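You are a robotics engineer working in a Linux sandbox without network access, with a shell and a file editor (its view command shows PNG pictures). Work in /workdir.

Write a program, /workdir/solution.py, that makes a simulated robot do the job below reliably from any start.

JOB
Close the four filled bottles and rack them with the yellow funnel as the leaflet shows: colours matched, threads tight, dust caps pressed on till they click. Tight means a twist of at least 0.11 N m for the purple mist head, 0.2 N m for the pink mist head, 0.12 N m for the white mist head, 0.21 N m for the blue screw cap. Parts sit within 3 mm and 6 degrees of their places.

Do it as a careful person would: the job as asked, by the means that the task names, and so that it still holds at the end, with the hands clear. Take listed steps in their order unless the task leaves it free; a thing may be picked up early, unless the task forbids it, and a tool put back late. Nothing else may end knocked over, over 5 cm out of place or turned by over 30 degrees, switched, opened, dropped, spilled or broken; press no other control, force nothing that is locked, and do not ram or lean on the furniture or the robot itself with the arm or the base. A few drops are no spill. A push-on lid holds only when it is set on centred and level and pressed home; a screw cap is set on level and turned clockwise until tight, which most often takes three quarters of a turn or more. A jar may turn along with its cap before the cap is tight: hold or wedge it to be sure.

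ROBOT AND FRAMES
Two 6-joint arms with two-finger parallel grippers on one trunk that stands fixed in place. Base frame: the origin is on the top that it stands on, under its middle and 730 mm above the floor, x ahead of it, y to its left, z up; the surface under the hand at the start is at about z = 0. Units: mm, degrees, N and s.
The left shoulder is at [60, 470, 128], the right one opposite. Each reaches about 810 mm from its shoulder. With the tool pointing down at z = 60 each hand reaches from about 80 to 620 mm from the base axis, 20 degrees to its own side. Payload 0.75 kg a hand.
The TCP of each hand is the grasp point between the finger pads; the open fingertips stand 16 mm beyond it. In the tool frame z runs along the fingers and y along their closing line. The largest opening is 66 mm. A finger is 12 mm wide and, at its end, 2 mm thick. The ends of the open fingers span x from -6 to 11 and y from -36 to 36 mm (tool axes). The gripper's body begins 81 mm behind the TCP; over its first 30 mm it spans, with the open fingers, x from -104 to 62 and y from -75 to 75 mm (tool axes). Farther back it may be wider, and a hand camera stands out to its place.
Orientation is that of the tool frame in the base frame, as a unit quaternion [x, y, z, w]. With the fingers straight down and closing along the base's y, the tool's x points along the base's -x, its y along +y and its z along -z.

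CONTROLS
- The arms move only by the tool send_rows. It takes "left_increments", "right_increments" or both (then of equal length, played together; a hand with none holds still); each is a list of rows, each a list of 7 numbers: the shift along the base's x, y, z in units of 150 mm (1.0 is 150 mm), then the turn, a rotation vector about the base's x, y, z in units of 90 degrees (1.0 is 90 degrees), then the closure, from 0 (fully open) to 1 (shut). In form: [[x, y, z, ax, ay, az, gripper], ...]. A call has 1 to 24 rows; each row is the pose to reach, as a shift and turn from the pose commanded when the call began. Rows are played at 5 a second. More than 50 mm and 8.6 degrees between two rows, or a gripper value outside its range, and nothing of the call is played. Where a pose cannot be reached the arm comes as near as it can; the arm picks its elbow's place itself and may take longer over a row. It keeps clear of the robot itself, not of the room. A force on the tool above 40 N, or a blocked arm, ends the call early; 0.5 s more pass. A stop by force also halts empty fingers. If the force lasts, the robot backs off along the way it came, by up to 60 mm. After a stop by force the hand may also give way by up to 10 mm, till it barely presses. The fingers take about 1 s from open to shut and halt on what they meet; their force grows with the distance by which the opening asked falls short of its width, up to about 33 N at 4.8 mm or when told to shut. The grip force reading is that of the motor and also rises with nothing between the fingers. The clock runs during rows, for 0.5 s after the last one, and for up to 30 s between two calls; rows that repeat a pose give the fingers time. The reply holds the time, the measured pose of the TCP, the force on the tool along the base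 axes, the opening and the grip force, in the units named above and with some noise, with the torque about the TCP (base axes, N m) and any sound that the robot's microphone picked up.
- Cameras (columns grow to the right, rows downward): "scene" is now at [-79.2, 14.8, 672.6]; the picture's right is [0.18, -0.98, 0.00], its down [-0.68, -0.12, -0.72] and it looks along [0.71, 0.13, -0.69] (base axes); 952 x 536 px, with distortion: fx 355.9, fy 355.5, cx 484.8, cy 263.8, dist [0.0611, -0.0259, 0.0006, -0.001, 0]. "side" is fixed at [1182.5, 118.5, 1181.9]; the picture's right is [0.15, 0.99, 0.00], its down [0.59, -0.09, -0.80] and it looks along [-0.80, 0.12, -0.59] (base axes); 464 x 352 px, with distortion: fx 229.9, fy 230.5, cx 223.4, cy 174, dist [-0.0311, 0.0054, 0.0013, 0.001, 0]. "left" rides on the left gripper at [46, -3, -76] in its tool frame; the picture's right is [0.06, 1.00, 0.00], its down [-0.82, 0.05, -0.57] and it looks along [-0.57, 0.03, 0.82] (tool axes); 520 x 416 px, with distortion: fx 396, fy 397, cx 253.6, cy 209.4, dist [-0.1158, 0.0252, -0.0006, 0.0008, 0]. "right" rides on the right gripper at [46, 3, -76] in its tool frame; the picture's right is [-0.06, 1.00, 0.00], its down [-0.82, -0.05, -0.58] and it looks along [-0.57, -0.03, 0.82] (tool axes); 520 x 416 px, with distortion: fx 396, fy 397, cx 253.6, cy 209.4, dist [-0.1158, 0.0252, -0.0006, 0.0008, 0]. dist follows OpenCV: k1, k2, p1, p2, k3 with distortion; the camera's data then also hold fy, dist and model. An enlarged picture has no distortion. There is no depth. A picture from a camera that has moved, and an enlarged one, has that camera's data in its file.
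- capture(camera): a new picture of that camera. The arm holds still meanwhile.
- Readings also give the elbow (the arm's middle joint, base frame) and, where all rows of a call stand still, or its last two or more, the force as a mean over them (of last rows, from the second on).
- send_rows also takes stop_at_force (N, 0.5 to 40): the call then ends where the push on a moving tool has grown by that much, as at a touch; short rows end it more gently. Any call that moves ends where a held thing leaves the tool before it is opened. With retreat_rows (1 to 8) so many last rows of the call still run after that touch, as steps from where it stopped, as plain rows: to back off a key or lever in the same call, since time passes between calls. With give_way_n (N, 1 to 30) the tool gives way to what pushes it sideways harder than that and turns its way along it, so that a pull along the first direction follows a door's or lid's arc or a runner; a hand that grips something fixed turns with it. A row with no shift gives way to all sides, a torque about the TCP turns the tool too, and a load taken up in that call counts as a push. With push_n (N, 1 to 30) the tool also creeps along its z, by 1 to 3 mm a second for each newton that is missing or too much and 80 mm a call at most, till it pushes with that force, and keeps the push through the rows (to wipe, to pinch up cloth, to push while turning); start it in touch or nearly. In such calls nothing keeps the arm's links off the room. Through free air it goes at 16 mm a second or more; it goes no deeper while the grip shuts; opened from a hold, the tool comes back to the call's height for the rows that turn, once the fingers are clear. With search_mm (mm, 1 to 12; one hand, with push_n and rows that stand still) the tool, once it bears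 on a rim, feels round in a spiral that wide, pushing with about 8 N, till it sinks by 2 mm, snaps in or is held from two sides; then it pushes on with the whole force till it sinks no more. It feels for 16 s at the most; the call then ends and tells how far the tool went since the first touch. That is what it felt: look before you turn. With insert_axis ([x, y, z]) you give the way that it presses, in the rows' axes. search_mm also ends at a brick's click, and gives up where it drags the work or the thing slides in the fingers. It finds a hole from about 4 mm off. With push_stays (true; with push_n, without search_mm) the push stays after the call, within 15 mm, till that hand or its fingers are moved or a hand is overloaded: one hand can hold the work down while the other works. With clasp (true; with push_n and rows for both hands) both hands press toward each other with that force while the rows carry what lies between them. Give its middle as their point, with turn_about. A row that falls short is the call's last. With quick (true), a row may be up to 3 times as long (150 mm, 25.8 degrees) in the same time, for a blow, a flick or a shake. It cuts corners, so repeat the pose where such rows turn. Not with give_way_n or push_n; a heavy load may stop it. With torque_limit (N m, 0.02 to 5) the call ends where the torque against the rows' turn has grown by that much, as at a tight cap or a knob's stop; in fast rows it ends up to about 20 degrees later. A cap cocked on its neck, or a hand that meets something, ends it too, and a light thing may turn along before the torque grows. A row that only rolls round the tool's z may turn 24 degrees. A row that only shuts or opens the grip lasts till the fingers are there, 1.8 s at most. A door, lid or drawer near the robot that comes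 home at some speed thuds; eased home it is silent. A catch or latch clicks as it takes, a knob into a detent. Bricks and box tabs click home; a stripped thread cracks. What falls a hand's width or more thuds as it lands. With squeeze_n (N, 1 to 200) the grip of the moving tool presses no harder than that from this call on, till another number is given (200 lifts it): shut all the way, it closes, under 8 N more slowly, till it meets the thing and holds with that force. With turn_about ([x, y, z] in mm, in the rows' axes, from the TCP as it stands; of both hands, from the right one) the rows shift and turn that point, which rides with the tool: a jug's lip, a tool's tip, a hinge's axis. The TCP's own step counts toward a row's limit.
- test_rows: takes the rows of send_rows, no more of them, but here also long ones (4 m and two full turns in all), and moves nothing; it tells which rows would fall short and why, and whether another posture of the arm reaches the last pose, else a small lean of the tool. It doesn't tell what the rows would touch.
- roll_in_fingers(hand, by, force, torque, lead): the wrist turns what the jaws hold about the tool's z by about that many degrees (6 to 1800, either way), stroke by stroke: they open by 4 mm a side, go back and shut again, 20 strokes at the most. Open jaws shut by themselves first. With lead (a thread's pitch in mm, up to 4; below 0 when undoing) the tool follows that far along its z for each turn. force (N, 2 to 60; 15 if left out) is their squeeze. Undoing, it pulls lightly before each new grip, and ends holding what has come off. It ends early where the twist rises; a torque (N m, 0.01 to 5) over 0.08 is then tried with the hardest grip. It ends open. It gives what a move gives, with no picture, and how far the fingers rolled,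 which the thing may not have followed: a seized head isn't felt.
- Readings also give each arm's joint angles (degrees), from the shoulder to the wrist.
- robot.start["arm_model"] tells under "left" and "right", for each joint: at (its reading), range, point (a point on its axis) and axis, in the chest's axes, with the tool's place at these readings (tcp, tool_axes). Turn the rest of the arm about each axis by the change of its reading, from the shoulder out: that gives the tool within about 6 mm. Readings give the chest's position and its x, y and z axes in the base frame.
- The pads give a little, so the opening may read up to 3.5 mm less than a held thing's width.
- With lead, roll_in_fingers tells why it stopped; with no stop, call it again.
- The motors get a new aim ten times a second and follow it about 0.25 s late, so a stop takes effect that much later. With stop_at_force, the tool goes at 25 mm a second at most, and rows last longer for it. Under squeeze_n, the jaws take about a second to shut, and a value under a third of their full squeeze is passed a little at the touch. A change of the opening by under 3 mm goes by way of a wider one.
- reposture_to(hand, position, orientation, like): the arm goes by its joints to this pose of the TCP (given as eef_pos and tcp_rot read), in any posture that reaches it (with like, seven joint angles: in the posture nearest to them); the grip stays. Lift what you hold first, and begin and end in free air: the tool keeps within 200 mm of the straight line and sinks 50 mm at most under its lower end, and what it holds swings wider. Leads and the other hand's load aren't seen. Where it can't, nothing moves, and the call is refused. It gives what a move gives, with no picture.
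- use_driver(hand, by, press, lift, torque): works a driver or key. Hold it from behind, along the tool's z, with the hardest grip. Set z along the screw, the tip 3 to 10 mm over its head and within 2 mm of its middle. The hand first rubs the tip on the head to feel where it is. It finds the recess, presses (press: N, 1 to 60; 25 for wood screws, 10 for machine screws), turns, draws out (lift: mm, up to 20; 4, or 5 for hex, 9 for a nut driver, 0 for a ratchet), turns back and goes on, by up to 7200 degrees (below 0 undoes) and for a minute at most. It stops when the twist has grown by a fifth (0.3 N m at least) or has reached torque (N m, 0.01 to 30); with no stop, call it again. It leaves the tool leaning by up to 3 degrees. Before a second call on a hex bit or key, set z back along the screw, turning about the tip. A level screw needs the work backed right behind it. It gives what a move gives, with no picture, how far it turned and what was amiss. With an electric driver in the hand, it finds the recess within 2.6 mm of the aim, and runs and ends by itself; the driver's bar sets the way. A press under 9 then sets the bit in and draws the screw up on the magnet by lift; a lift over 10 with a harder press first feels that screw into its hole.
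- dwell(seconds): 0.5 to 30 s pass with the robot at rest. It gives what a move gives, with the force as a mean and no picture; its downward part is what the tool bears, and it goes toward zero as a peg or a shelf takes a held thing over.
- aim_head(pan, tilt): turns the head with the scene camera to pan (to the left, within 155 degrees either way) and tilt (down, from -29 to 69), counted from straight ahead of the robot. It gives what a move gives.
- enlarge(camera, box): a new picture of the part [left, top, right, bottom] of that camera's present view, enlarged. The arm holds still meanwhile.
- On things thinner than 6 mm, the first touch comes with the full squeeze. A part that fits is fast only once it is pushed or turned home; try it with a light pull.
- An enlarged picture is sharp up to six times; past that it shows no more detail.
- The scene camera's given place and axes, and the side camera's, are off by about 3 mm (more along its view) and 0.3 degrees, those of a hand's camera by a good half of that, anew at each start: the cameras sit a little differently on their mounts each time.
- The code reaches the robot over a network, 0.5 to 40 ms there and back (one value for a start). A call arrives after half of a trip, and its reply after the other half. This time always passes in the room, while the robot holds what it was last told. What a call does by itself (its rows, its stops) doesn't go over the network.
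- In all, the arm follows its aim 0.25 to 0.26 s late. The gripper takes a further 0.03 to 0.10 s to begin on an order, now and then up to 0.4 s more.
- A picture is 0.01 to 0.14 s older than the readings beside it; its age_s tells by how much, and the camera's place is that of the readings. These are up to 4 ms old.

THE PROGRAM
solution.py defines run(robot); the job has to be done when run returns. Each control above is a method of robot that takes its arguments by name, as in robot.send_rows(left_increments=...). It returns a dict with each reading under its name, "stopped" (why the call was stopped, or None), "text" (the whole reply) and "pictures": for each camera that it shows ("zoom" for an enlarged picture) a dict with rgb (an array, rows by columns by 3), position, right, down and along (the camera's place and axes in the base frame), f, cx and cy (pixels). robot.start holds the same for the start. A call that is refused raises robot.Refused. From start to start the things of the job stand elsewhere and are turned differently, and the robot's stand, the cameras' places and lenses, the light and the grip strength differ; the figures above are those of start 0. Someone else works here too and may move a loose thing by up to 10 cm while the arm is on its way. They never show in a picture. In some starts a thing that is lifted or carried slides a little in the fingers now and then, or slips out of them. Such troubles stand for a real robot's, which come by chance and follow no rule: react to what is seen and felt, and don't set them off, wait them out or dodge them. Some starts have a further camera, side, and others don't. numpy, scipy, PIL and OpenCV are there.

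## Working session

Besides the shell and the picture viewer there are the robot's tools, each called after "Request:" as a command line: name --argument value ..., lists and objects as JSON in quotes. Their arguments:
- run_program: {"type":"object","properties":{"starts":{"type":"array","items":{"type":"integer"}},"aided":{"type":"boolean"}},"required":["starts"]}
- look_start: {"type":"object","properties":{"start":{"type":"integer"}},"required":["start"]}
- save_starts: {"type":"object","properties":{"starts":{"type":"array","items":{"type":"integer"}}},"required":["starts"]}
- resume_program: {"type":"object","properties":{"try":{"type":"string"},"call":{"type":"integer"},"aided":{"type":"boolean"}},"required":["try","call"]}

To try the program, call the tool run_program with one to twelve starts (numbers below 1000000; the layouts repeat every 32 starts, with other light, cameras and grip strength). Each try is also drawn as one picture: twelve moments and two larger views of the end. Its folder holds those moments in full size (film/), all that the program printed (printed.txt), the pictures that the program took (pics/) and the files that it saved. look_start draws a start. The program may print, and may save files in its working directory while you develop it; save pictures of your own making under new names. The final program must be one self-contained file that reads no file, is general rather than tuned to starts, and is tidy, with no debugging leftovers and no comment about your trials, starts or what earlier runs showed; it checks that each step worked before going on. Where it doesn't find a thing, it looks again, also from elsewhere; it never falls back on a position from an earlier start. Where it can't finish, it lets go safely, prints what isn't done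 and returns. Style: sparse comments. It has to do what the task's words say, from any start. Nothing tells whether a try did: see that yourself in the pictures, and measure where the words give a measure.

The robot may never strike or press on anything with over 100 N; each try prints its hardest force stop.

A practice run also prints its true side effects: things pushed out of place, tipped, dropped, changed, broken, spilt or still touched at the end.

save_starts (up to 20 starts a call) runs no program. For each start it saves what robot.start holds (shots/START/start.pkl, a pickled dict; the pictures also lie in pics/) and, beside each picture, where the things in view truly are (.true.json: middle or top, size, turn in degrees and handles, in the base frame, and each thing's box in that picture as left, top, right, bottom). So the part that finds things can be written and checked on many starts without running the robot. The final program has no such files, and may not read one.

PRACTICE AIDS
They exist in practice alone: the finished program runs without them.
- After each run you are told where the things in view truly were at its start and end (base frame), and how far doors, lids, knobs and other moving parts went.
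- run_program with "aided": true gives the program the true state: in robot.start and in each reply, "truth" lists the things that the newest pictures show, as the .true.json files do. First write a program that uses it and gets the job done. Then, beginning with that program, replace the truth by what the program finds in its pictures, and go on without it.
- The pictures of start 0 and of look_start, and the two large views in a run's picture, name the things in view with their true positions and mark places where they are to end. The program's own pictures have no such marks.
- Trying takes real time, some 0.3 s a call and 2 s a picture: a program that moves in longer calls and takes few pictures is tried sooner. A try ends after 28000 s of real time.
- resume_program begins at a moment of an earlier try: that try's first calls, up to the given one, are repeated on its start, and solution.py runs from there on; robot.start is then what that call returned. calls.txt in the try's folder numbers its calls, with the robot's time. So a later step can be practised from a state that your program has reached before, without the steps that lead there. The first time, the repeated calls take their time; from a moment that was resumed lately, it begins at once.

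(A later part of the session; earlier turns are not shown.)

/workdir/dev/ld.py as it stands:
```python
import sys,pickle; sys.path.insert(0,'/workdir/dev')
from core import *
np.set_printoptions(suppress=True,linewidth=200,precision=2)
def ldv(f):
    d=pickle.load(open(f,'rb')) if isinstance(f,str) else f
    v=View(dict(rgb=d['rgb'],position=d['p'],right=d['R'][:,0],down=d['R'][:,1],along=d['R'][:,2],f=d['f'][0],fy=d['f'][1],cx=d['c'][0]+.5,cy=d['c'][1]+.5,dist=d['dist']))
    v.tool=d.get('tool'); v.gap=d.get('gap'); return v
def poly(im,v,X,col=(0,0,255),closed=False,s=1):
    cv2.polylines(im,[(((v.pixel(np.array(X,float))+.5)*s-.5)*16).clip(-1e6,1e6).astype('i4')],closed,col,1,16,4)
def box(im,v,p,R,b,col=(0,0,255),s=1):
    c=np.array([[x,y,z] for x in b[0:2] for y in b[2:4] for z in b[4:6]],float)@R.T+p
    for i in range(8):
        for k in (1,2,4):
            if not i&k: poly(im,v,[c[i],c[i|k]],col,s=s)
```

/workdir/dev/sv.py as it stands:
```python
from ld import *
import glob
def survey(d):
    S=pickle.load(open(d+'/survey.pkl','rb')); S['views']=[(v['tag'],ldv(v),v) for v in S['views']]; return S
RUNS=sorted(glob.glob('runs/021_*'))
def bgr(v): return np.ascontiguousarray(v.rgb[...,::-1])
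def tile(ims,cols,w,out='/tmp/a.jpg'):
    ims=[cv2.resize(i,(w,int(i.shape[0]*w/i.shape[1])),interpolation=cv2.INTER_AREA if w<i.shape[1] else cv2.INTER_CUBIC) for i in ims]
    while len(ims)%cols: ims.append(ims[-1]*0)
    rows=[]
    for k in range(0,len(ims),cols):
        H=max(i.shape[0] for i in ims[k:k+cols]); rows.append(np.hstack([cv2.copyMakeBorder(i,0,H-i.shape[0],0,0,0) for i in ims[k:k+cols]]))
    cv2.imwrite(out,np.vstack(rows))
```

```bash
cd /workdir && cat src/50_hands.py
```

```text
# ---------------------------------------------------------------- picking and placing

# The fingertips reach down to 'low' on the part and 'depth' past its axis; they come 'slack' wider than it is.
# A lying cap can also be taken askew, so that it turns between the fingers, or by its ends.
Hold = collections.namedtuple("Hold", "low width depth squeeze slack cost skew", defaults=(0,))
Plan = collections.namedtuple("Plan", "cost arm hold tilt yaw")
HOLDS = {SLIM: [Hold(32, 32, 12, 28, 15, 0), Hold(50, 32, 12, 28, 13, 12), Hold(80, 18, 7, 28, 15, 30)],
         STOUT: [Hold(32, 38, 12, 28, 15, 0), Hold(51, 38, 12, 28, 13, 12), Hold(82, 18, 7, 28, 15, 30)],
         REFILL: [Hold(66, 54, 12, 28, 12, 0), Hold(88, 54, 12, 28, 12, 12), Hold(127.5, 22, 7, 28, 15, 30)],
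         FUNNEL: [Hold(48, 51.5, 8, 18, 14, 0)],
         HEAD: [Hold(74.5, 21, 7, 20, 15, 0), Hold(74, 21, 3.5, 20, 12, 6)],
         DUST_CAP: [Hold(7, 19, 7, 24, 15, 0), Hold(6, 19, 4, 24, 13, 6), Hold(3, 19, 4, 24, 8, 20),
                    Hold(5, 19, 4, 24, 14, 40, 25), Hold(5, 19, 4, 24, 14, 40, -25), Hold(5, 22, 4, 24, 10, 30, 90)],
         SCREW_CAP: [Hold(3.5, 26, 6, 30, 15, 0), Hold(1.5, 26, 3.5, 30, 13, 6), Hold(1.5, 26, 4, 24, 8, 20),
                     Hold(1.5, 26, 4, 24, 12, 40, 20), Hold(1.5, 26, 4, 24, 12, 40, -20), Hold(1.5, 15, 4, 24, 12, 30, 90)]}
YAWS = rad(np.arange(-180, 180, 10))
TILTS = rad(np.arange(-140, 141, 10))
BACK = 45
TIPPED = {HEAD: 10, SCREW_CAP: 15}


def grasp_pose(p, axis, hold, tilt, yaw):
    R = frame(axis) @ about(2, yaw) @ about(1, tilt) @ DOWN @ about(2, rad(hold.skew))
    height = hold.low + hold.depth * np.maximum(np.cos(tilt), 0) + 6 * np.abs(np.sin(tilt))
    return p + axis * np.asarray(height)[..., None] - R[..., 2] * (16 - hold.depth), R


def opening(hold):
    return hold.width + hold.slack


def back_off(part, hold):
    """How far the hand draws back to be clear of a part."""
    return max(BACK, part.shape.height - hold.low + 6)


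class Handler(Finder):
    def pose_costs(self, arm, part, at, R, hold, rise, host=None, margin=1.0):
        """The cost of having the open hand round a part in each of these poses, and of coming and leaving."""
        cost, joints, gap = np.full(len(at), np.inf), np.zeros((len(at), 6)), opening(hold)
        ok = np.flatnonzero(R[:, 2, 2] < 0.05)
        if len(ok):
            back = R[ok, :, 2] * back_off(part, hold)
            places = at[ok] + np.array([0 * back, -back / 2, -back, 0 * back + UP * rise / 2, 0 * back + UP * rise])
            q, room = arm.joints_for(places, np.broadcast_to(R[ok], places.shape + (3,)))
            room = np.where(np.abs(q - q[0]).max(-1) < rad(60), room, -1).min(0)
            joints[ok] = q[0]
            X, radii = arm_balls(arm, q[0], gap)
            good = (room > rad(2) * margin) & (X[..., 2].min(-1) > margin)
            good &= clearance(X, radii, [part] + [host] * (host is not None), table=False) > 2 * margin - 1
            ok, q, room = ok[good], q[:, good], room[good]
        if len(ok):
            obstacles = self.obstacles(arm, [self.parts[part.name], host])
            X, radii = arm_balls(arm, q, gap)
            free = np.min([clearance(X[..., :TIP_POINTS, :], 0, obstacles, table=False) + 3, arm_room(X),
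                           clearance(X[..., TIP_POINTS:, :], radii[TIP_POINTS:], obstacles)], (0, 1))
            cost[ok] = np.where(free > 3.5 * margin, 120 / np.maximum(free, 1) + 60 / np.degrees(room), np.inf)
        return cost, joints

    def grasp_costs(self, arm, part, hold, rise, host, tilts):
        tilt, yaw = np.meshgrid(tilts, YAWS, indexing="ij")
        at, R = grasp_pose(part.p, part.axis, hold, tilt.ravel(), yaw.ravel())
        cost, q = self.pose_costs(arm, part, at, R, hold, rise, host)
        return cost.reshape(tilt.shape), q.reshape(tilt.shape + (6,))

    def lift_for(self, part):
        berth = self.berth(part)
        return max(berth.rise + 10, 32) if berth else 32

    def picks(self, part):
        """For each hand and hold, the tilts at which it can take the part, their costs and the joints."""
        for arm, hold in itertools.product(self.arms, HOLDS[part.shape]):
            if hold.skew and abs(part.axis[2]) > 0.2:
                continue
            tilts = TILTS[np.abs(np.abs(TILTS) - np.pi / 2) < rad(1 if hold.skew == 90 else 25 if hold.skew else 180)]
            cost, q = self.grasp_costs(arm, part, hold, self.lift_for(part), None, tilts)
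            k = np.isfinite(cost).any(1)
            if k.any():
                yield arm, hold, tilts[k], cost[k], q[k]

    def plan(self, part, seat, picks=None):
        """The best way for one hand to take a part to a seat, or None."""
        plans = []
        for arm, hold, tilts, pick, pick_q in self.picks(part) if picks is None else picks:
            place, place_q = self.grasp_costs(arm, part.moved(seat.p, seat.axis), hold._replace(skew=90 * (hold.skew == 90)),
                                              seat.rise + 14, seat.host, tilts)
            slant = np.abs(np.abs(tilts) - np.arccos(seat.axis[2]))
            cost = (pick[:, :, None] + place[:, None] + norm(pick_q[:, :, None] - place_q[:, None]) * 1.5
                    + (slant * 15 + (tilts > 0.2) * 6)[:, None, None] + hold.cost)
            t, a, _ = np.unravel_index(cost.argmin(), cost.shape)
            plans.append(Plan(cost.min(), arm, hold, tilts[t], YAWS[a]))
        return min((plan for plan in plans if np.isfinite(plan.cost)), key=lambda plan: plan.cost, default=None)

    def pick(self, part, plan):
        arm, hold = plan.arm, plan.hold
        planned, R = grasp_pose(part.p, part.axis, hold, plan.tilt, plan.yaw)
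        back = R[:, 2] * back_off(part, hold)
        self.park(self.other(arm))
        arm.hold, arm.closure = hold, 1 - opening(hold) / 66
        self.travel(arm, arm.joints_for(planned - back, R)[0])
        self.glance()
        self.confirm(part, self.look(arm))
        p, R = min((grasp_pose(part.p, part.axis, hold, plan.tilt, yaw) for yaw in rad(np.arange(360))),
                   key=lambda pose: norm(turn_of(pose[1] @ R.T)))
        if norm(p - planned) > 9:
            raise Trouble("the %s has shifted" % part.name)
        near = p - back + R[:, 2] * (17 if part.shape.opaque else 0)
        self.glide(arm, near, R)
        self.settle(arm, near, R, hold.slack / 10, 2)
        self.glide(arm, p - R[:, 2] * 2, R, 60)
        self.settle(arm, p, R, 1.0, 3)
        self.fingers(arm, 0, squeeze_n=hold.squeeze)
        gap = arm.gap
        if not -4.5 < gap - hold.width < 3:
            raise Lost("the fingers did not close on the %s" % part.name)
        (p, R), lift = arm.pose(), self.lift_for(part)
        arm.origin = self.berth(part) or Seat(part.p, axis=part.axis)
        axis = unit(part.axis @ R * ((0, 1, 0) if hold.skew == 90 else (1, 0, 1)))
        arm.held, arm.grip = part, ((part.middle() - p) @ R * (1, 0, 1) - axis * part.shape.middle, axis)
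        self.glide(arm, p + UP * lift, R, 50)
        if self.check_grip(arm, self.look(arm)) > 6 or abs(arm.gap - gap) > 2.5:
            self.lower(arm, p, R, np.linspace(lift, 0, 11)[1:])
            self.let_go(arm)
            part.p, part.axis = arm.origin.p, arm.origin.axis
            self.withdraw(arm, part)
            raise Trouble("the %s slid in the fingers" % part.name)

    def check_grip(self, arm, view):
        """Measures how the part sits in the fingers; gives how far it has slid since the last look."""
        part, (p, R) = arm.held, arm.pose()
        pinch = (p + R[:, 2] * 8 - part.p) @ part.axis
        sights, most = self.sights(part, [view], 30), 10 if part.shape is DUST_CAP else 30
        slide, aside, tip = vec(*itertools.product(np.arange(-3, 15 + part.shape.height / 4, 3), range(-6, 7, 3),
                                                   rad(np.arange(-most, most + 1, 5)))).T
        axis = turn(R[:, 1] * tip[:, None]) @ part.axis
        foot = part.at(pinch) - axis * pinch - UP * slide[:, None] + np.cross(UP, R[:, 1]) * aside[:, None]
        paint = self.paint_score(part, foot, axis, sights, 2, 60)[0]
        prior = looseness((2.5, 1.5, 2.5), (1, 5, 1), R)
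        fits = [self.refine(part, sights, looseness((1.5, 1.5, 1.5), (0.7, 1.5, 0.7), R), pinch, (2.5, 1.5, 1, 0.6))]
        fits += [self.refine(part.moved(foot[k], axis[k]), sights, prior, pinch + slide[k] * part.axis[2], (2.5, 1.5, 1, 0.6))
                 for k in best_apart(paint, np.c_[slide, aside, tip * 30], 5, 12)]
        fit = max(fits, key=lambda fit: quality(fit) * 1.3 + 0.1 if fit is fits[0] else
                  quality(fit) * (angle_between(fit.part.axis, part.axis) < most + 5))
        self.dbg = fit, fits  # DEV
        if quality(fit) < 0.55:
            return 0.0
        slid = norm(fit.part.middle() - part.middle())
        arm.grip = (fit.part.p - p) @ R, fit.part.axis @ R
        self.carry_along(arm)
        return slid

    def place_pose(self, arm, seat, R):
        """The tool poses, nearest to the orientations R, that have the held part on a seat."""
        R = swing(R @ arm.grip[1], seat.axis) @ R
        return seat.p - R @ arm.grip[0], R

    def aim(self, arm, seat_of, R):
        """Looks at the held part and at what it goes on; gives the tool's pose with the part seated."""
        view = self.look(arm)
        self.check_grip(arm, view)
        self.align()
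        host = seat_of().host
        if host is not None:
            sights = [(view, things + [arm.held]) for view, things in self.sights(host, [view])]
            fit = self.refine(host, sights, looseness((1.2, 1.2, 0.5), (0.3, 0.3, 1)), host.shape.height, (2, 1.2, 0.8))
            if fit.edges > 0.4:
                host.p, host.axis = fit.part.p, UP
        return self.place_pose(arm, seat_of(), R)

    def lower(self, arm, p, R, heights):
        """Goes down by stages till something bears; gives the height that is left."""
        for height in heights:
            stopped = self.straight(arm, p + UP * height, R, 50)
            if stopped or arm.pose()[0][2] - p[2] > height + 1.5 and arm.force[2] > 5:
                break
        return arm.pose()[0][2] - p[2]

    def put(self, arm, seat_of):
        """Sets the held part on its seat and keeps hold of it."""
        part, seat = arm.held, seat_of()
        at, R = self.place_pose(arm, seat, arm.pose()[1])
        at, R = self.place_pose(arm, seat, turn(YAWS[:, None] * seat.axis) @ R)
        cost, q = self.pose_costs(arm, part.moved(seat.p, seat.axis), at, R, arm.hold, seat.rise + 14, seat.host, 0.3)
        k = np.argmin(cost + norm(q - arm.q) * 1.5)
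        if not np.isfinite(cost[k]):
            raise Trouble("the %s cannot be set down as it is held" % part.name)
        self.travel(arm, arm.joints_for(at[k] + UP * (seat.rise + 14), R[k])[0])
        self.glance()
        p, R = self.aim(arm, seat_of, R[k])
        threaded = seat.host is not None and part.shape in TIPPED
        mouth = seat.rise
        if part.shape is HEAD:
            self.hover(arm, p + UP * (mouth + 4), R, 1.5)
            mouth = NECK if seat.host else 0
            self.glide(arm, p + UP * (mouth + 14), R, 60)
            p, R = self.aim(arm, seat_of, R)
        for attempt in range(8):
            aside = about(2, attempt * 2.1)[:, 0] * 1.2 * (attempt > 1)
            if threaded:
                home = self.hook_on(arm, p + aside, R, seat.rise - NECK, (-1) ** attempt)
            else:
                self.hover(arm, p + aside + UP * (mouth + 3.5), R, 0.6 if mouth else 1.5)
                home = self.lower(arm, p + aside, R, [mouth - 7, 0] if mouth > 12 else [-0.5]) < max(3.5, mouth - 10)
            if home and (part.shape is not FUNNEL or self.check_grip(arm, self.look(arm)) < 5):
                return
            self.glide(arm, p + UP * (mouth + 14), R, 60)
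            p, R = self.aim(arm, seat_of, R)
        raise Trouble("the %s does not go onto its seat" % part.name)

    def hook_on(self, arm, p, R, stem, way):
        """Hooks the low edge of a tipped cap over its neck, draws it against the neck and sets it level.
        The bottle leans along at first, so the draw is longer than its play."""
        shape = arm.held.shape
        rim = arm.grip[0] + arm.grip[1] * stem
        side = unit(np.cross(R[:, 1], UP)) * way
        tip = rad(TIPPED[shape])
        dip = (shape.radius - 1) * np.sin(tip)

        def pose(out, down, tipped):
            Q = turn(np.cross(UP, side) * tipped) @ R
            return p + (R - Q) @ rim + side * out + UP * (NECK - down), Q

        above = pose(3.7, -dip - 2, tip)
        self.glide(arm, *above, 60)
        self.settle(arm, *above, 0.8, 2, rim)
        for stage in (3.7, dip / 3 + 1.2, tip), (-6.5, dip / 3 + 3, tip * 0.6), (-2.5, 5.5, 0):
            if self.straight(arm, *pose(*stage), 20, free=False):
                return False
        if (arm.pose()[0] + arm.pose()[1] @ rim - p - R @ rim)[2] > NECK - 2.5:
            return False
        return self.lower(arm, p, R, [0]) < 3

    def hover(self, arm, p, R, within):
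        self.glide(arm, p, R, 80)
        self.settle(arm, p, R, within, beyond=arm.grip[0])

    def let_go(self, arm):
        """Takes the load off the arm, then opens."""
        if abs(arm.force[2]) > 4:
            self.bear(arm, np.zeros(3))
        arm.held = None
        self.fingers(arm, opening(arm.hold))

    def withdraw(self, arm, part):
        p, R = arm.pose()
        self.glide(arm, p - R[:, 2] * back_off(part, arm.hold), R)
```

```bash
cd /workdir && cat src/60_job.py src/99_run.py dev/tr.py dev/xa.py
```

```text
# ---------------------------------------------------------------- the job

TIGHT = {"purple mist head": 0.11, "pink mist head": 0.2, "white mist head": 0.12, "blue screw cap": 0.21}
STEPS = [["purple-banded bottle", "pink-banded bottle", "white-banded bottle", "refill bottle"], ["yellow funnel"],
         [colour + " mist head" for colour in COLOURS], ["blue screw cap"], [colour + " dust cap" for colour in COLOURS]]
CAPS = DUST_CAP, SCREW_CAP
# Degrees that the wrist rolls to either side and that a thread runs freely; its lead in mm a degree.
WRIST, FREE_RUN, LEAD = 165, {HEAD: 480, SCREW_CAP: 390}, 3 / 360


class Job(Handler):
    def free_places(self, part, count):
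        """Free places on the mat, the roomiest first."""
        places = vec(*[self.board.point(x, y, 8) for x in (-45, -20, 10, 40) for y in range(-180, 181, 20)
                       if x < 0 or y > 70])
        others = [thing for thing in self.neighbours(part) if thing is not self.rack]
        free = clearance(places[:, None] + UP * vec(35, 90)[:, None], 0, others, 150, False) - part.shape.radius
        worth = np.where(free > 10, free - 0.1 * norm(places - part.p), -np.inf)
        return places[best_apart(worth, places, 60, count)]

    def standing_seats(self, part, count=6):
        if part.shape in HANGING:
            return [seat for seat in self.stand_holes(part) if part.shape.radius <
                    min(thing.distance(seat.p * (1, 1, 0) + UP * 125) for thing in self.neighbours(part))]
        return [Seat(p) for p in self.free_places(part, count)]

    def lying_seats(self, part):
        for place, heading in itertools.product(self.free_places(part, 4), rad([90, 135, 45, 180, 225, 270, 0, 315])):
            axis = about(2, heading)[:, 0]
            yield Seat(self.resting(part.shape, place, axis), axis=axis)

    def first_plan(self, part, seats, then=lambda part: True):
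        """The first of the seats that a hand can take the part to, and from which the next move can be made."""
        picks = list(self.picks(part))
        for seat in seats if picks else ():
            plan = self.plan(part, seat, picks)
            if plan and then(part.moved(seat.p, seat.axis)):
                return plan, seat
        return None

    def set_aside(self, part, plan, seat):
        self.pick(part, plan)
        self.put(plan.arm, lambda: seat)
        self.let_go(plan.arm)
        part.p, part.axis = seat.p, seat.axis
        part.ends_known &= seat.axis[2] < 0.5
        self.withdraw(plan.arm, part)
        self.confirm(part, self.look(plan.arm))

    def stand_up(self, cap):
        """Stands a cap that lies or is upside down on its open end; tells whether that could be done."""
        for _ in range(6):
            if not cap.ends_known:
                self.tell_ends(cap)
            if angle_between(cap.axis, UP) < 50:
                return True
            way = (self.first_plan(cap, self.standing_seats(cap))
                   or self.first_plan(cap, self.lying_seats(cap), lambda c: self.first_plan(c, self.standing_seats(c, 2))))
            if way is None:
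                return False
            self.set_aside(cap, *way)
        return False

    def bring(self, part):
        """Takes a part to its seat; gives the hand, which still holds it."""
        if part.shape in CAPS and not self.stand_up(part):
            raise Trouble("no hand can stand the %s up" % part.name)
        plan = self.plan(part, self.seat(part))
        if plan is None:
            way = self.first_plan(part, self.standing_seats(part), lambda moved: self.plan(moved, self.seat(part)))
            if way is None:
                raise Trouble("no hand can take the %s" % part.name)
            self.set_aside(part, *way)
            return self.bring(part)
        self.pick(part, plan)
        self.put(plan.arm, lambda: self.seat(part))
        return plan.arm

    def install(self, part):
        """Brings a part to its seat, unless it is there, makes it fast and checks it."""
        self.heard = ""
        if not self.seated(part):
            part.turned, part.fast = 0.0, False
            arm = self.bring(part)
        elif part.shape in SINK and not part.fast:
            arm = self.come_over(self.nearer_arm(part.p), part)
        else:
            self.done.add(part)
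            return
        if part.shape is DUST_CAP:
            self.press_home(arm)
        self.let_go(arm)
        part.p, part.axis = self.home(part), UP
        if part.name in TIGHT:
            arm = self.come_over(arm, part)
            self.screw(arm, part)
        self.withdraw(arm, part)
        part.fast |= part.shape is DUST_CAP and self.clicked()
        self.glance()
        self.confirm(part, self.look(arm))
        if not self.seated(part):
            raise Lost("the %s is not on its seat" % part.name)
        if part.shape in SINK and not part.fast:
            raise Trouble("the %s is not fast" % part.name)
        self.done.add(part)
        self.align()

    def clicked(self):
        return max(self.heard.rfind("snap"), self.heard.rfind("click")) > self.heard.rfind("pop")

    def press_home(self, arm):
        if arm.held is None:
            self.fingers(arm, 0, squeeze_n=arm.hold.squeeze)
        for force in 8, 13, 18, 23, 28:
            self.bear(arm, -UP * force)
            if self.clicked():
                return

    def screwing_pose(self, arm, part, roll):
        """The tool's pose over a cap on its neck, with the last joint at this angle, and the room to its limits."""
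        foot = self.seat(part).p - UP * min(part.turned * LEAD, SINK[part.shape])
        p, R = grasp_pose(foot, UP, HOLDS[part.shape][0], 0.0, 0.0)
        q = arm.joints_for(p, R)[0]
        q, room = arm.joints_for(p, about(2, q[5] - rad(roll)) @ R)
        return arm.true(q) + (room,)

    def come_over(self, arm, part):
        """Brings an open hand, pointing down, round a cap on its neck; gives that hand."""
        hold = HOLDS[part.shape][0]
        p, R, room = self.screwing_pose(arm, part, 0)
        near = norm(arm.pose()[0] - p) < 20
        if not near or angle_between(arm.pose()[1][:, 2], -UP) > 4:
            if near:
                self.withdraw(arm, part)
            if room < rad(3):
                arm = self.other(arm)
            self.park(self.other(arm))
            arm.closure = 1 - opening(hold) / 66
            p, R, room = self.screwing_pose(arm, part, -WRIST)
            self.travel(arm, arm.joints_for(p + UP * BACK, R)[0])
            self.look(arm)
            self.glide(arm, *self.screwing_pose(arm, part, -WRIST)[:2], 60)
        arm.hold = hold
        return arm

    def stroke(self, arm, part, lean):
        """Turns a cap as far as the wrist goes or till it is tight, and tells whether it is. The bottle is
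        kept from turning along by a press and, near the thread's end, by leaning it till it jams in its hole."""
        bottle, need = self.seat(part).host, TIGHT[part.name]

        def level():
            p, R = arm.pose()
            return np.r_[centre[:2], p[2]], swing(R[:, 2], -UP) @ R

        def turn_to(angle, step):
            return self.roll(arm, angle, step, (angle - np.degrees(arm.q[5])) * LEAD, torque_limit=need + 0.04)

        self.roll(arm, -WRIST)
        centre = self.screwing_pose(arm, part, 0)[0]
        self.settle(arm, centre, level()[1], 1.2)
        self.fingers(arm, 0, squeeze_n=200 if need > 0.15 else 24)
        if abs(arm.gap - arm.hold.width + 1) > 3:
            raise Lost("the fingers did not close on the %s" % part.name)
        self.bear(arm, -UP * 16)
        free = min(FREE_RUN[part.shape] - part.turned, 2 * WRIST)
        tight = free > 20 and turn_to(free - WRIST, 22)
        if not tight and arm.q[5] < rad(WRIST - 60):
            T = turn(self.rack.R[:, 0] * rad(lean if bottle.shape is REFILL else -lean))
            (p, R), pivot = level(), bottle.at(8)
            self.bear(arm, -UP * 15, arm.joints_for(pivot + T @ (p - pivot), T @ R)[0])
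            while not tight and arm.q[5] < rad(WRIST - 20):
                tight = turn_to(min(np.degrees(arm.q[5]) + 160, WRIST), 8)
        part.turned += np.degrees(arm.q[5]) + WRIST
        if tight and part.turned < FREE_RUN[part.shape] / 2:
            self.roll(arm, -WRIST)
            part.turned, tight = 0, False
        self.straight(arm, *level(), 60, free=False)
        self.let_go(arm)
        return tight

    def screw(self, arm, part):
        """Screws a cap down. The last stroke ends early enough for the open hand to roll on, which frees
        a fingertip that clings to the cap."""
        for lean in 7, 7, 8, 8.5, 9, 9, 9:
            part.fast = bool(self.stroke(arm, part, lean))
            if part.fast and arm.q[5] < rad(WRIST - 80):
                break
        for angle in WRIST, 0, WRIST, -WRIST:
            self.roll(arm, angle)
            if norm(self.relocate(part, self.look(arm)).part.p - part.p) < 3.5:
                break

    def set_down(self, arm):
        """Stands what a hand holds on a safe place, or else lays it on the mat as it is held."""
        part, (p, R) = arm.held, arm.pose()
        sunk = [seat.p[2] + seat.rise + 14 - part.p[2] for seat in self.berths(part) if norm((seat.p - part.p)[:2]) < 25]
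        self.straight(arm, p + UP * max(sunk + [1]), R, 60)
        for seat in self.standing_seats(part)[:2] + [arm.origin]:
            try:
                return self.put(arm, lambda: seat)
            except Trouble:
                if arm.held is None:
                    raise
        place = self.free_places(part, 1)[0]
        skin = np.vstack([finger_points(arm.gap), part.shape.skin @ frame(arm.grip[1]).T + arm.grip[0]]) @ R.T
        p = place - UP * skin[:, 2].min()
        self.travel(arm, arm.joints_for(p + UP * 100, R)[0])
        self.lower(arm, p, R, [25, 12, 6, 1])

    def free_hands(self, part):
        for arm in self.arms:
            if arm.held:
                self.set_down(arm)
            if arm.hold and arm.gap < opening(arm.hold) - 3:
                self.let_go(arm)
            if arm.hold and arm.pose()[0][2] < 200:
                self.withdraw(arm, part)

    def recover(self, part, trouble):
        """Frees the hands after a mishap, and finds the part again if it was lost."""
        lost = isinstance(trouble, Lost)
        for _ in range(3):
            print(trouble)
            try:
                self.free_hands(part)
                break
            except Trouble as another:
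                trouble, lost = another, lost or isinstance(another, Lost)
        else:
            raise trouble
        if lost:
            self.find(part)

    def persist(self, action, parts):
        """Does the action to all the parts; one that fails is taken up again after the others."""
        waiting, mishaps = list(parts), 0
        while waiting:
            part = waiting.pop(0)
            try:
                action(part)
            except Trouble as trouble:
                self.recover(part, trouble)
                waiting.append(part)
                mishaps += 1
                if mishaps > 4 + len(parts):
                    raise Trouble("the %s could not be put in place" % part.name)

    def inspect(self):
        """Looks at the rack from two sides, and takes up again what does not show in its place."""
        views = [view for y in (-70, 60) for view in self.looks_at(self.rack.point(0, y, 70), 300, vec(-0.3, -0.25, 1), self.right)]
        for part in self.wanted:
            fit = self.refit(part, self.sights(part, views))
            if fit.seen > 0.5 and quality(fit) < 0.4:
                self.find(part)
                if not self.seated(part):
                    self.done.discard(part)

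    def work(self):
        self.survey()
        for _ in range(2):
            for step in STEPS:
                for cap in self.wanted:
                    if cap.shape in CAPS and cap not in self.done and angle_between(cap.axis, UP) > 50:
                        self.persist(self.stand_up, [cap])
                self.persist(self.install, [self.parts[name] for name in step if self.parts[name] not in self.done])
            self.inspect()
            if len(self.done) == len(self.wanted):
                break

    def leave(self):
        """Lets go of everything and takes the hands away."""
        for arm in self.arms:
            try:
                self.free_hands(arm.held or self.wanted[0])
                self.park(arm)
            except Trouble as trouble:
                print(trouble)


def run(robot):
    job = Job(robot)
    try:
        job.work()
    except Trouble as trouble:
        print(trouble)
    job.leave()
    left = [part.name for part in job.wanted if part not in job.done]
    print("Not done: " + ", ".join(left) if left else "All four bottles are closed and racked with the funnel.")

# ======== dev tracer
import os, traceback
class Abort(Exception): pass
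def r1(v,n=1): return '['+' '.join(('%.*f'%(n,x)).replace('-0.0','0.0') for x in np.ravel(v))+']'
class Tr(Job):
    LIMIT=3600; SKIP=()
    def __init__(s,robot):
        s.f=open('out.txt','w'); s.T0=time.time(); s.nv=0; s.off=np.zeros(3); s.tag=''; s.depth=0; os.makedirs('v',exist_ok=True)
        super().__init__(robot)
    def say(s,*a): print('%d|%.0f'%(len(s.robot.log),s.reply['t']),*a,file=s.f,flush=True)
    def call(s,control,**kw):
        if time.time()-s.T0>s.LIMIT: raise Abort('wall limit')
        r=super().call(control,**kw)
        known=('t:','left','right','chest','head pan')
        extra=' / '.join(l for l in r['text'].split('\n') if l.strip() and not l.startswith(known))
        if control=='send_rows' and (r['stopped'] or 'sound' in extra.lower() or 'hear' in extra.lower()): 'torque grew' in extra or s.say('  !!',extra[:110])
        return r
    def err(s,P):
        t=s.robot.truth.get(P.name)
        if t is None or P.p is None: return '(no truth)'
        return 'e%s t%.0f/%.0f'%(r1(P.at(P.shape.height/2)-vec(*t['centre'])-s.off,0),angle_between(P.axis,UP),t.get('tilt',0))
    def dump(s,v,cam):
        s.nv+=1; v.id=s.nv
        d=dict(png=cv2.imencode('.png',v.rgb)[1],p=v.p,R=v.R,f=v.f,c=v.c,dist=v.dist,blocked=np.packbits(v.blocked>0),camera=cam,tag=s.tag,call=len(s.robot.log),casts=dict(s.casts),
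          fit=getattr(v,'fit',None),off=s.off,truth=dict(s.robot.truth),poses=[f.pose for f in (s.rack,s.board,s.leaflet)],done=[P.name for P in s.done],
          parts={n:(P.p,P.axis,P.merit) for n,P in s.parts.items()},
          arms=[dict(q=a.q,gap=a.gap,errors=a.errors,mount_p=a.mount_p,mount_R=a.mount_R,grip=a.grip,hold=a.hold and tuple(a.hold),held=a.held and a.held.name) for a in s.arms])
        pickle.dump(d,open('v/%03d.pkl'%s.nv,'wb'))
    def look(s,arm):
        v=super().look(arm); s.dump(v,arm.name)
        if not v.fit[3] and v.fit[1]>20: s.say('  v%d weak landmark fit %d/%d %.2f'%(v.id,*v.fit[:3]))
        return v
    def zoom(s,arm,view,c,w):
        v=super().zoom(arm,view,c,w); s.dump(v,arm.name if arm else 'scene'); return v
    def find_fixtures(s):
        super().find_fixtures(); t=s.robot.truth
        yb=round((s.rack.p[1]+90)/50)*50-90; s.off=s.rack.p-(210,yb,0); s.say('fixtures',r1(s.rack.pose,2),r1(s.board.pose,2),r1(s.leaflet.pose,2))
    def survey(s):
        s.tag='survey'; super().survey()
        s.say('survey w%.0f'%(time.time()-s.T0),' | '.join('%s%s %s'%(P.name[:3],P.name.split()[-1][0].upper(),'MISSING' if P.p is None else '%.2f %s'%(P.merit,s.err(P) if P in s.wanted else '')) for P in s.parts.values()))
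    def find(s,P,views=()):
        s.tag='find '+P.name; s.say(' find',P.name,'merit %.2f'%P.merit,'v%d'%s.nv); super().find(P,views); s.say(' found',P.name,'%.2f'%P.merit,s.err(P),'v%d'%s.nv)
    def glance(s):
        b={P:P.p for P in s.placed()}; r=s.rack.pose; tag=s.tag; s.tag='glance'; super().glance(); s.tag=tag
        if norm(s.rack.pose-r)>0: s.say('  glance v%d rack moved'%s.nv,r1((s.rack.pose-r)*(1,1,57.3)))
        for P,p in b.items():
            if P not in s.done and P.p is not None and not s.seated(P) and not any(P is a.held for a in s.arms) and (P.p is None or norm(P.p-p)>1): s.say('  glance v%d'%s.nv,P.name,'moved',None if P.p is None else r1(P.p-p),s.err(P))
    def pick(s,P,pl):
        s.tag='pick '+P.name; s.say('PICK',P.name,r1(P.p,0),r1(P.axis),pl.arm.name,'tilt %.0f low %.1f skew %d cost %.0f'%(np.degrees(pl.tilt),pl.hold.low,pl.hold.skew,pl.cost),'w%.0f'%(time.time()-s.T0)); super().pick(P,pl)
    def relocate(s,P,v):
        fit=super().relocate(P,v); s.say('  fit v%d %.2f*%.2f moved %s'%(s.nv,fit.paint,fit.edges,r1(fit.part.middle()-P.middle())),s.err(fit.part)); return fit
    def fingers(s,arm,gap,**kw):
        super().fingers(arm,gap,**kw)
        if gap==0: s.say('  shut gap %.1f F%s'%(arm.gap,r1(arm.force,0)))
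    def check_grip(s,arm,v):
        P=arm.held; g=arm.grip; slid=super().check_grip(arm,v); fit,fits=s.dbg
        s.say('  grip v%d %.2f*%.2f%s gap %.1f dmid %s daxis %.1f'%(v.id,fit.paint,fit.edges,'' if fit is fits[0] else ' ALT(%.2f)'%quality(fits[0]),arm.gap,r1(arm.grip[0]-g[0]+(arm.grip[1]-g[1])*P.shape.middle),angle_between(g[1],arm.grip[1])),s.err(P)); return slid
    def aim(s,arm,seat_of,R):
        s.tag='aim '+arm.held.name; h=seat_of().host; b=h and h.p; out=super().aim(arm,seat_of,R)
        if h: s.say('  host moved',r1(h.p-b),s.err(h))
        return out
    def lower(s,arm,p,R,hs):
        m=arm.pose()[0]-p; left=super().lower(arm,p,R,hs); s.say('  lower from',r1(m),'to',r1(arm.pose()[0]-p),'F',r1(arm.force,0)); return left
    def bear(s,arm,push,q=None,rows=2):
        r=super().bear(arm,push,q,rows)
        if s.tag.startswith('press'): s.say('  bear',r1(push,0),'z %.1f F'%arm.pose()[0][2],r1(arm.force,0))
        return r
    def press_home(s,arm):
        s.tag='press'; s.say('  press z %.1f'%arm.pose()[0][2]); r=super().press_home(arm); s.tag=''; return r
    def tru(s,*parts):
        T=s.robot.truth
        return ' '.join('%s t%d y%d'%(r1(vec(*T[P.name]['centre'])+s.off-s.home(P)-UP*P.shape.height/2,0),T[P.name]['tilt'],T[P.name]['yaw']) for P in parts if P.name in T)
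    def hook_on(s,arm,p,R,stem,way):
        P=arm.held; H=s.seat(P).host; o=[]; side=unit(np.cross(R[:,1],UP))*way; mouth=p+R@(arm.grip[0]+arm.grip[1]*stem)+UP*NECK; orig=s.straight
        def st(*a,**k):
            r=orig(*a,**k); c=P.at(stem)-mouth
            o.append('(%.1f %.1f %.1f F%.0f b%d)'%(c@side,c@np.cross(UP,side),c[2],arm.force[2],s.robot.truth.get(H.name,{}).get('tilt',-1))); return r
        s.straight=st
        try: r=super().hook_on(arm,p,R,stem,way)
        finally: del s.straight
        s.say('  HOOK',way,'OK' if r else 'NO',' '.join(o),s.tru(P)); return r
    def stroke(s,arm,P,lean):
        r=super().stroke(arm,P,lean); s.say('  stroke %.0f %s'%(P.turned,'TIGHT' if r else ''),s.tru(s.seat(P).host,P)); return r
    def install(s,P):
        super().install(P); s.say('DONE',P.name,s.tru(P))
    def inspect(s):
        s.tag='inspect'; super().inspect(); s.say('INSPECTED',len(s.done))
    def roll(s,arm,to,*a,**kw):
        r=super().roll(arm,to,*a,**kw)
        if kw: p,R=arm.pose(); s.say('   roll %.0f z %.1f lean %.1f Tz %.2f F%s'%(np.degrees(arm.q[5]),p[2],angle_between(R[:,2],-UP),arm.torque[2],r1(arm.force,0)),'STOP' if r else '')
        return r
    def screw(s,arm,P):
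        s.tag='screw '+P.name; s.say(' SCREW',P.name,'w%.0f'%(time.time()-s.T0))
        return super().screw(arm,P)
    def confirm(s,P,v):
        return super().confirm(P,v)
    def withdraw(s,arm,P):
        s.tag='confirm '+P.name; return super().withdraw(arm,P)
    def tell_ends(s,P):
        s.tag='ends '+P.name; a=P.axis; super().tell_ends(P); s.say(' ends',P.name,'v%d'%s.nv,'FLIP' if a@P.axis<0 else 'keep',r1(P.axis),r1(s.dbg,2),s.err(P))
    def set_aside(s,P,pl,seat):
        s.say('ASIDE',P.name,'to',r1(seat.p,0),r1(seat.axis)); return super().set_aside(P,pl,seat)
    def recover(s,P,t):
        s.say('RECOVER',str(t)[:150]); s.tag='recover'; super().recover(P,t)
def trace(robot,cls=Tr):
    robot=Rec(robot).fill(); B=cls(robot)
    try: B.work(); B.leave(); B.say('FINISHED w%.0f'%(time.time()-B.T0))
    except BaseException as e:
        B.say('EXC',repr(e),*['%s:%d'%(f.name,f.lineno) for f in traceback.extract_tb(e.__traceback__)][-7:])
    B.f.close(); robot.save()
class X(Tr):
    LIMIT=4500
def run(robot): trace(robot,X)
```

```bash
cd /workdir; ls runs | tail -8; grep -h "HOOK" runs/*026*/*/out.txt | cut -c1-200
```

```text
026_start135
026_start136
026_start137
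026_start138
026_start141
026_start150
026_start76
026_start95grep: runs/*026*/*/out.txt: No such file or directory
```

```bash
cd /workdir && cat dev/vv.py dev/ed.py dev/tt.py dev/xc.py; ./py dev/vv.py 2 026:150:92,93
```

```text
from ld import *
import glob,time,os
from sv import tile,bgr
def rd(run): return run if '/' in run else sorted(glob.glob('runs/%s_start%s'%tuple(run.split(':'))))[-1]
_st={}
def load(run,i,cls=Job,B=None):
    run=rd(run); d=pickle.load(open(run+'/v/%03d.pkl'%i,'rb'))
    if run not in _st: _st[run]=pickle.load(open(run+'/log.pkl','rb'))[0]
    class Fake: start=_st[run]
    B=B or cls(Fake())
    for f,p in zip((B.rack,B.board,B.leaflet),d['poses']): f.place(p)
    for n,(p,a,m) in d['parts'].items(): P=B.parts[n]; P.p,P.axis,P.merit=p,a,m
    B.done={B.parts[n] for n in d['done']}
    for a,x in zip(B.arms,d['arms']):
        a.q,a.gap,a.errors,a.mount_p,a.mount_R,a.grip=(x[k] for k in('q','gap','errors','mount_p','mount_R','grip')); a.hold=x['hold'] and Hold(*x['hold'][:len(Hold._fields)]); a.held=x['held'] and B.parts[x['held']]
    d['rgb']=cv2.imdecode(d['png'],1); v=ldv(d); v.blocked=np.unpackbits(d['blocked'])[:v.blocked.size].reshape(v.blocked.shape).astype('f4')
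    B.casts=dict(d['casts']); B.balance(v,d['camera']); v.d=d; v.tag=d['tag']; v.arm=[a for a in B.arms if a.name==d['camera']][0] if d['camera']!='scene' else None
    return B,v
def truth(v,n):
    t=v.d['truth'].get(n); return t and (vec(*t['centre'])+v.d['off'],t['tilt'])
def draw(im,v,part,u0=0,s=1,r=10):
    X,m,wt,pa=part.shape.contour(part.p,part.axis,v.p)
    for x,k,q in zip((v.pixel(X)-u0)*s,wt,pa):
        if k>.1 and np.abs(x).max()<5000: cv2.circle(im,(int(x[0]*16),int(x[1]*16)),r,[(255,255,0),(0,0,255),(0,255,0)][q],-1,16,4)
def show(B,v,names=(),label='',gain=1):
    im=np.clip(bgr(v)*float(gain),0,255).astype('u1')
    for P in B.placed():
        if P.name in names or names=='all': draw(im,v,P)
    cv2.putText(im,label,(3,14),0,.5,(0,255,255),1); return im
def crop(v,part,w=240,on=True,half=None,label=''):
    c=part.at(part.shape.height/2 if part.shape is not HEAD else 88); u=v.pixel(c); h=(half or max(part.shape.radius*1.7,part.shape.height*.6*(part.shape is not HEAD),24))*v.scale(c); s=w/2/h
    im=cv2.warpAffine(bgr(v),np.array([[s,0,w/2-u[0]*s],[0,s,w/2-u[1]*s]]),(w,w),flags=cv2.INTER_CUBIC)
    if on: draw(im,v,part,u-h,s,12)
    cv2.putText(im,label,(3,12),0,.42,(0,255,255),1); return im
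if __name__=='__main__':
    ims=[]
    for a in sys.argv[2:]:
        r,s,ids=a.split(':')
        for i in ids.split(','):
            B,v=load(r+':'+s,int(i)); n=v.tag.split(' ',1)[-1]; ims.append(show(B,v,[n],'%s:%s %s'%(s,i,v.tag)))
    c=int(sys.argv[1]); tile(ims,c,min(520,1500//c))
def sub(p,*pairs):
    p='/workdir/'+p; s=open(p).read()
    for a,b in pairs:
        assert s.count(a)==1,(p,a,s.count(a))
        s=s.replace(a,b)
    open(p,'w').write(s)
def between(p,a,b,new):
    p='/workdir/'+p; s=open(p).read(); assert s.count(a)==1,(p,a,s.count(a)); i=s.index(a); j=s.index(b,i+1) if b else len(s)
    open(p,'w').write(s[:i]+new+s[j:])
import pickle,sys,glob,numpy as np
from scipy.spatial.transform import Rotation
run=sorted(glob.glob('runs/%s_start%s'%tuple(sys.argv[1].split(':'))))[-1]
st,log,ex=pickle.load(open(run+'/log.pkl','rb'))
names=sys.argv[4].split(',')
for i in range(int(sys.argv[2]),min(int(sys.argv[3]),len(log))+1):
    n,kw,r=log[i-1]
    if n!='send_rows': print(i,n); continue
    h='left' if 'left_increments' in kw else 'right'
    rows=np.array(kw[h+'_increments'])
    t=[x for x in r.get('truth',[]) if any(k in x['name'] for k in names)]
    f=lambda v,n=0:' '.join('%.*f'%(n,x) for x in v)
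    print(i,h[0],len(rows),'d',f(rows[-1][:6]*([150]*3+[90]*3)),'| p',f(r[h+'_eef_pos'],1),'q6 %.0f'%r[h+'_joint angles'][6],'F',f(r[h+'_wrist_force']),'Tz %.2f gap %.1f'%(r[h+'_torque'][2],r[h+'_finger_gap']),'|',' ; '.join('%s %s t%s y%s'%(x['name'][:3],f(x['centre']),x.get('tilt'),x.get('yaw',x.get('turn'))) for x in t),'STOP' if r['stopped'] else '')
class X(Tr):
    LIMIT=1500
    def tr(s,*names):
        return ' '.join('%s%s t%d y%d'%(n.split()[1][0],r1(s.robot.truth[n]['centre'],0),s.robot.truth[n]['tilt'],s.robot.truth[n]['yaw']) for n in names)
    def rim_pose(s,arm,c,axis,R):
        R=swing(R@arm.grip[1],axis)@R
        return c-R@(arm.grip[0]+arm.grip[1]*72*(arm.held.shape is HEAD)),R
    def swoop(s,arm,mouth,R,side,tilt,out,dip,sweep):
        P=arm.held; r=P.shape.radius-1.1; T=rad(tilt); H=s.seat(P).host
        pose=lambda o,d,t: s.rim_pose(arm,mouth+side*o-UP*d,UP*np.cos(t)+side*np.sin(t),R)
        def rep():
            c=P.at(72*(P.shape is HEAD))-mouth
            return '(%.1f %.1f %.1f F%.0f bt%d)'%(c@side,c@np.cross(UP,side),c[2],arm.force[2],s.robot.truth[H.name]['tilt'])
        p,Q=pose(out,-(r*np.sin(T)+2),T); s.glide(arm,p,Q,60); s.settle(arm,p,Q,0.8,2,arm.grip[0]+arm.grip[1]*72*(P.shape is HEAD)); o=[rep()]
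        d=0.33*r*np.sin(T)+dip
        s.straight(arm,*pose(out,d,T),30,free=False); o.append(rep())
        s.straight(arm,*pose(-sweep,d+2.0,T*0.8),20,free=False); o.append(rep())
        if (P.at(72*(P.shape is HEAD))-mouth)[2]<-0.8 or True:
            s.straight(arm,*pose(0,5,0),20,free=False); o.append(rep())
        return ' '.join(o)
    def trials(s,P,n):
        pl=s.plan(P,s.seat(P)); s.pick(P,pl); arm=pl.arm; seat=s.seat(P); H=seat.host
        at,R=s.place_pose(arm,seat,arm.pose()[1]); at,R=s.place_pose(arm,seat,turn(YAWS[:,None]*UP)@R)
        cost,q=s.pose_costs(arm,P.moved(seat.p,UP),at,R,arm.hold,seat.rise+14,H,0.3); k=np.argmin(cost+norm(q-arm.q)*1.5)
        s.travel(arm,arm.joints_for(at[k]+UP*(seat.rise+14),R[k])[0]); so=lambda:s.seat(P)
        p,R=s.aim(arm,so,R[k])
        if P.shape is HEAD:
            s.hover(arm,p+UP*(seat.rise+4),R,1.5); s.glide(arm,p+UP*21.5,R,60); p,R=s.aim(arm,so,R)
        g=np.random.default_rng(int(s.rack.p[0]*1000)%9999)
        for i in range(n+6):
            e=about(2,g.uniform(0,7))[:,0]*g.choice([0.8,1.5,2.0])*(i<n)
            tilt=g.choice([7,10] if P.shape is HEAD else [10,14]); dip=g.choice([0.3,1.2]); sweep=g.choice([2.5,4.5])
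            side=unit(np.cross(R[:,1],UP))*g.choice([-1,1])
            o=s.swoop(arm,H.at(H.shape.height)+e,R,side,tilt,2.2,dip,sweep)
            T=s.robot.truth; dz=T[P.name]['centre'][2]-P.shape.height/2+72*(P.shape is HEAD)-H.shape.height-8
            s.say('TRIAL',P.name[:4],'e %.1f %.1f'%(e@side,e@np.cross(UP,side)),'tilt',tilt,'dip',dip,'sw',sweep,'OK' if dz<-2.6 else 'NO','dz %.1f'%dz,o)
            if i>=n-1 and dz<-2.6: break
            s.glide(arm,p+UP*21.5,R,60); p,R=s.aim(arm,so,R)
        s.straight(arm,p,R,30); s.let_go(arm); P.p=s.seat(P).p
        return arm
    def grips(s,arm,P,variants):
        H=s.seat(P).host; names=(H.name,P.name); w=HOLDS[P.shape][0].width
        P0,R,room=s.screwing_pose(arm,P,0)
        if angle_between(arm.pose()[1][:,2],-UP)>4: s.withdraw(arm,P); s.glide(arm,*[s.screwing_pose(arm,P,np.degrees(arm.q[5]))[:2]][0])
        level=lambda: swing(arm.pose()[1][:,2],-UP)@arm.pose()[1]
        s.roll(arm,-120); s.settle(arm,P0,level(),1.0)
        gaps=[]
        for f in 5,10,15,20,25,200:
            s.fingers(arm,0,squeeze_n=f); gaps.append(arm.gap)
        s.say('GAPS',P.name,gaps)
        s.fingers(arm,0,squeeze_n=20); s.bear(arm,-UP*12); s.roll(arm,-60,22,0.5); s.bear(arm,np.zeros(3)); s.fingers(arm,w+13)
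        sunk=0.5
        for i,(dz,f) in enumerate(variants):
            Pq=P0+UP*(dz-sunk)
            s.roll(arm,-120+(i%3)*100); s.settle(arm,Pq,level(),0.8); s.fingers(arm,0,squeeze_n=f); g0=arm.gap; z0=arm.pose()[0][2]
            s.bear(arm,-UP*15)
            side=s.rack.R[:,1]*(-1 if H.shape is REFILL else 1); pivot=H.at(8); T=turn(np.cross(UP,side)*rad(7)); Pz=Pq*(1,1,0)+UP*arm.pose()[0][2]
            s.bear(arm,-UP*15,arm.joints_for(pivot+T@(Pz-pivot),T@level())[0])
            s.roll(arm,np.degrees(arm.q[5])+30,10,0.25); sunk+=0.25; a=s.tr(*names); g1=arm.gap; z1=arm.pose()[0][2]
            s.straight(arm,Pq,level(),60,free=False); s.bear(arm,np.zeros(3)); b=vec(*s.robot.truth[P.name]['centre'])
            s.fingers(arm,w+13); d=norm((vec(*s.robot.truth[P.name]['centre'])-b)[:2]); t=s.robot.truth[H.name]['tilt']
            s.say('GRIP',P.name[:4],'dz',dz,'f',f,'gap',g0,g1,'slid %.1f'%(z0-z1),'HOOK' if d>2.9 and t>=3 else 'free','d %.0f t%d'%(d,t),a)
        s.roll(arm,0); s.withdraw(arm,P)
    def work(s):
        s.survey()
        for n in 'purple-banded bottle','refill bottle': s.persist(s.install,s.parts[n])
        P=s.parts['purple mist head']; arm=s.trials(P,9); s.grips(arm,P,[(0,200),(11.5,200),(0,22),(6,200)]*2)
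        P=s.parts['blue screw cap']; arm=s.trials(P,8); s.grips(arm,P,[(0,200),(-5,200),(0,20),(5,200)]*2)
def run(robot): trace(robot,X)
```

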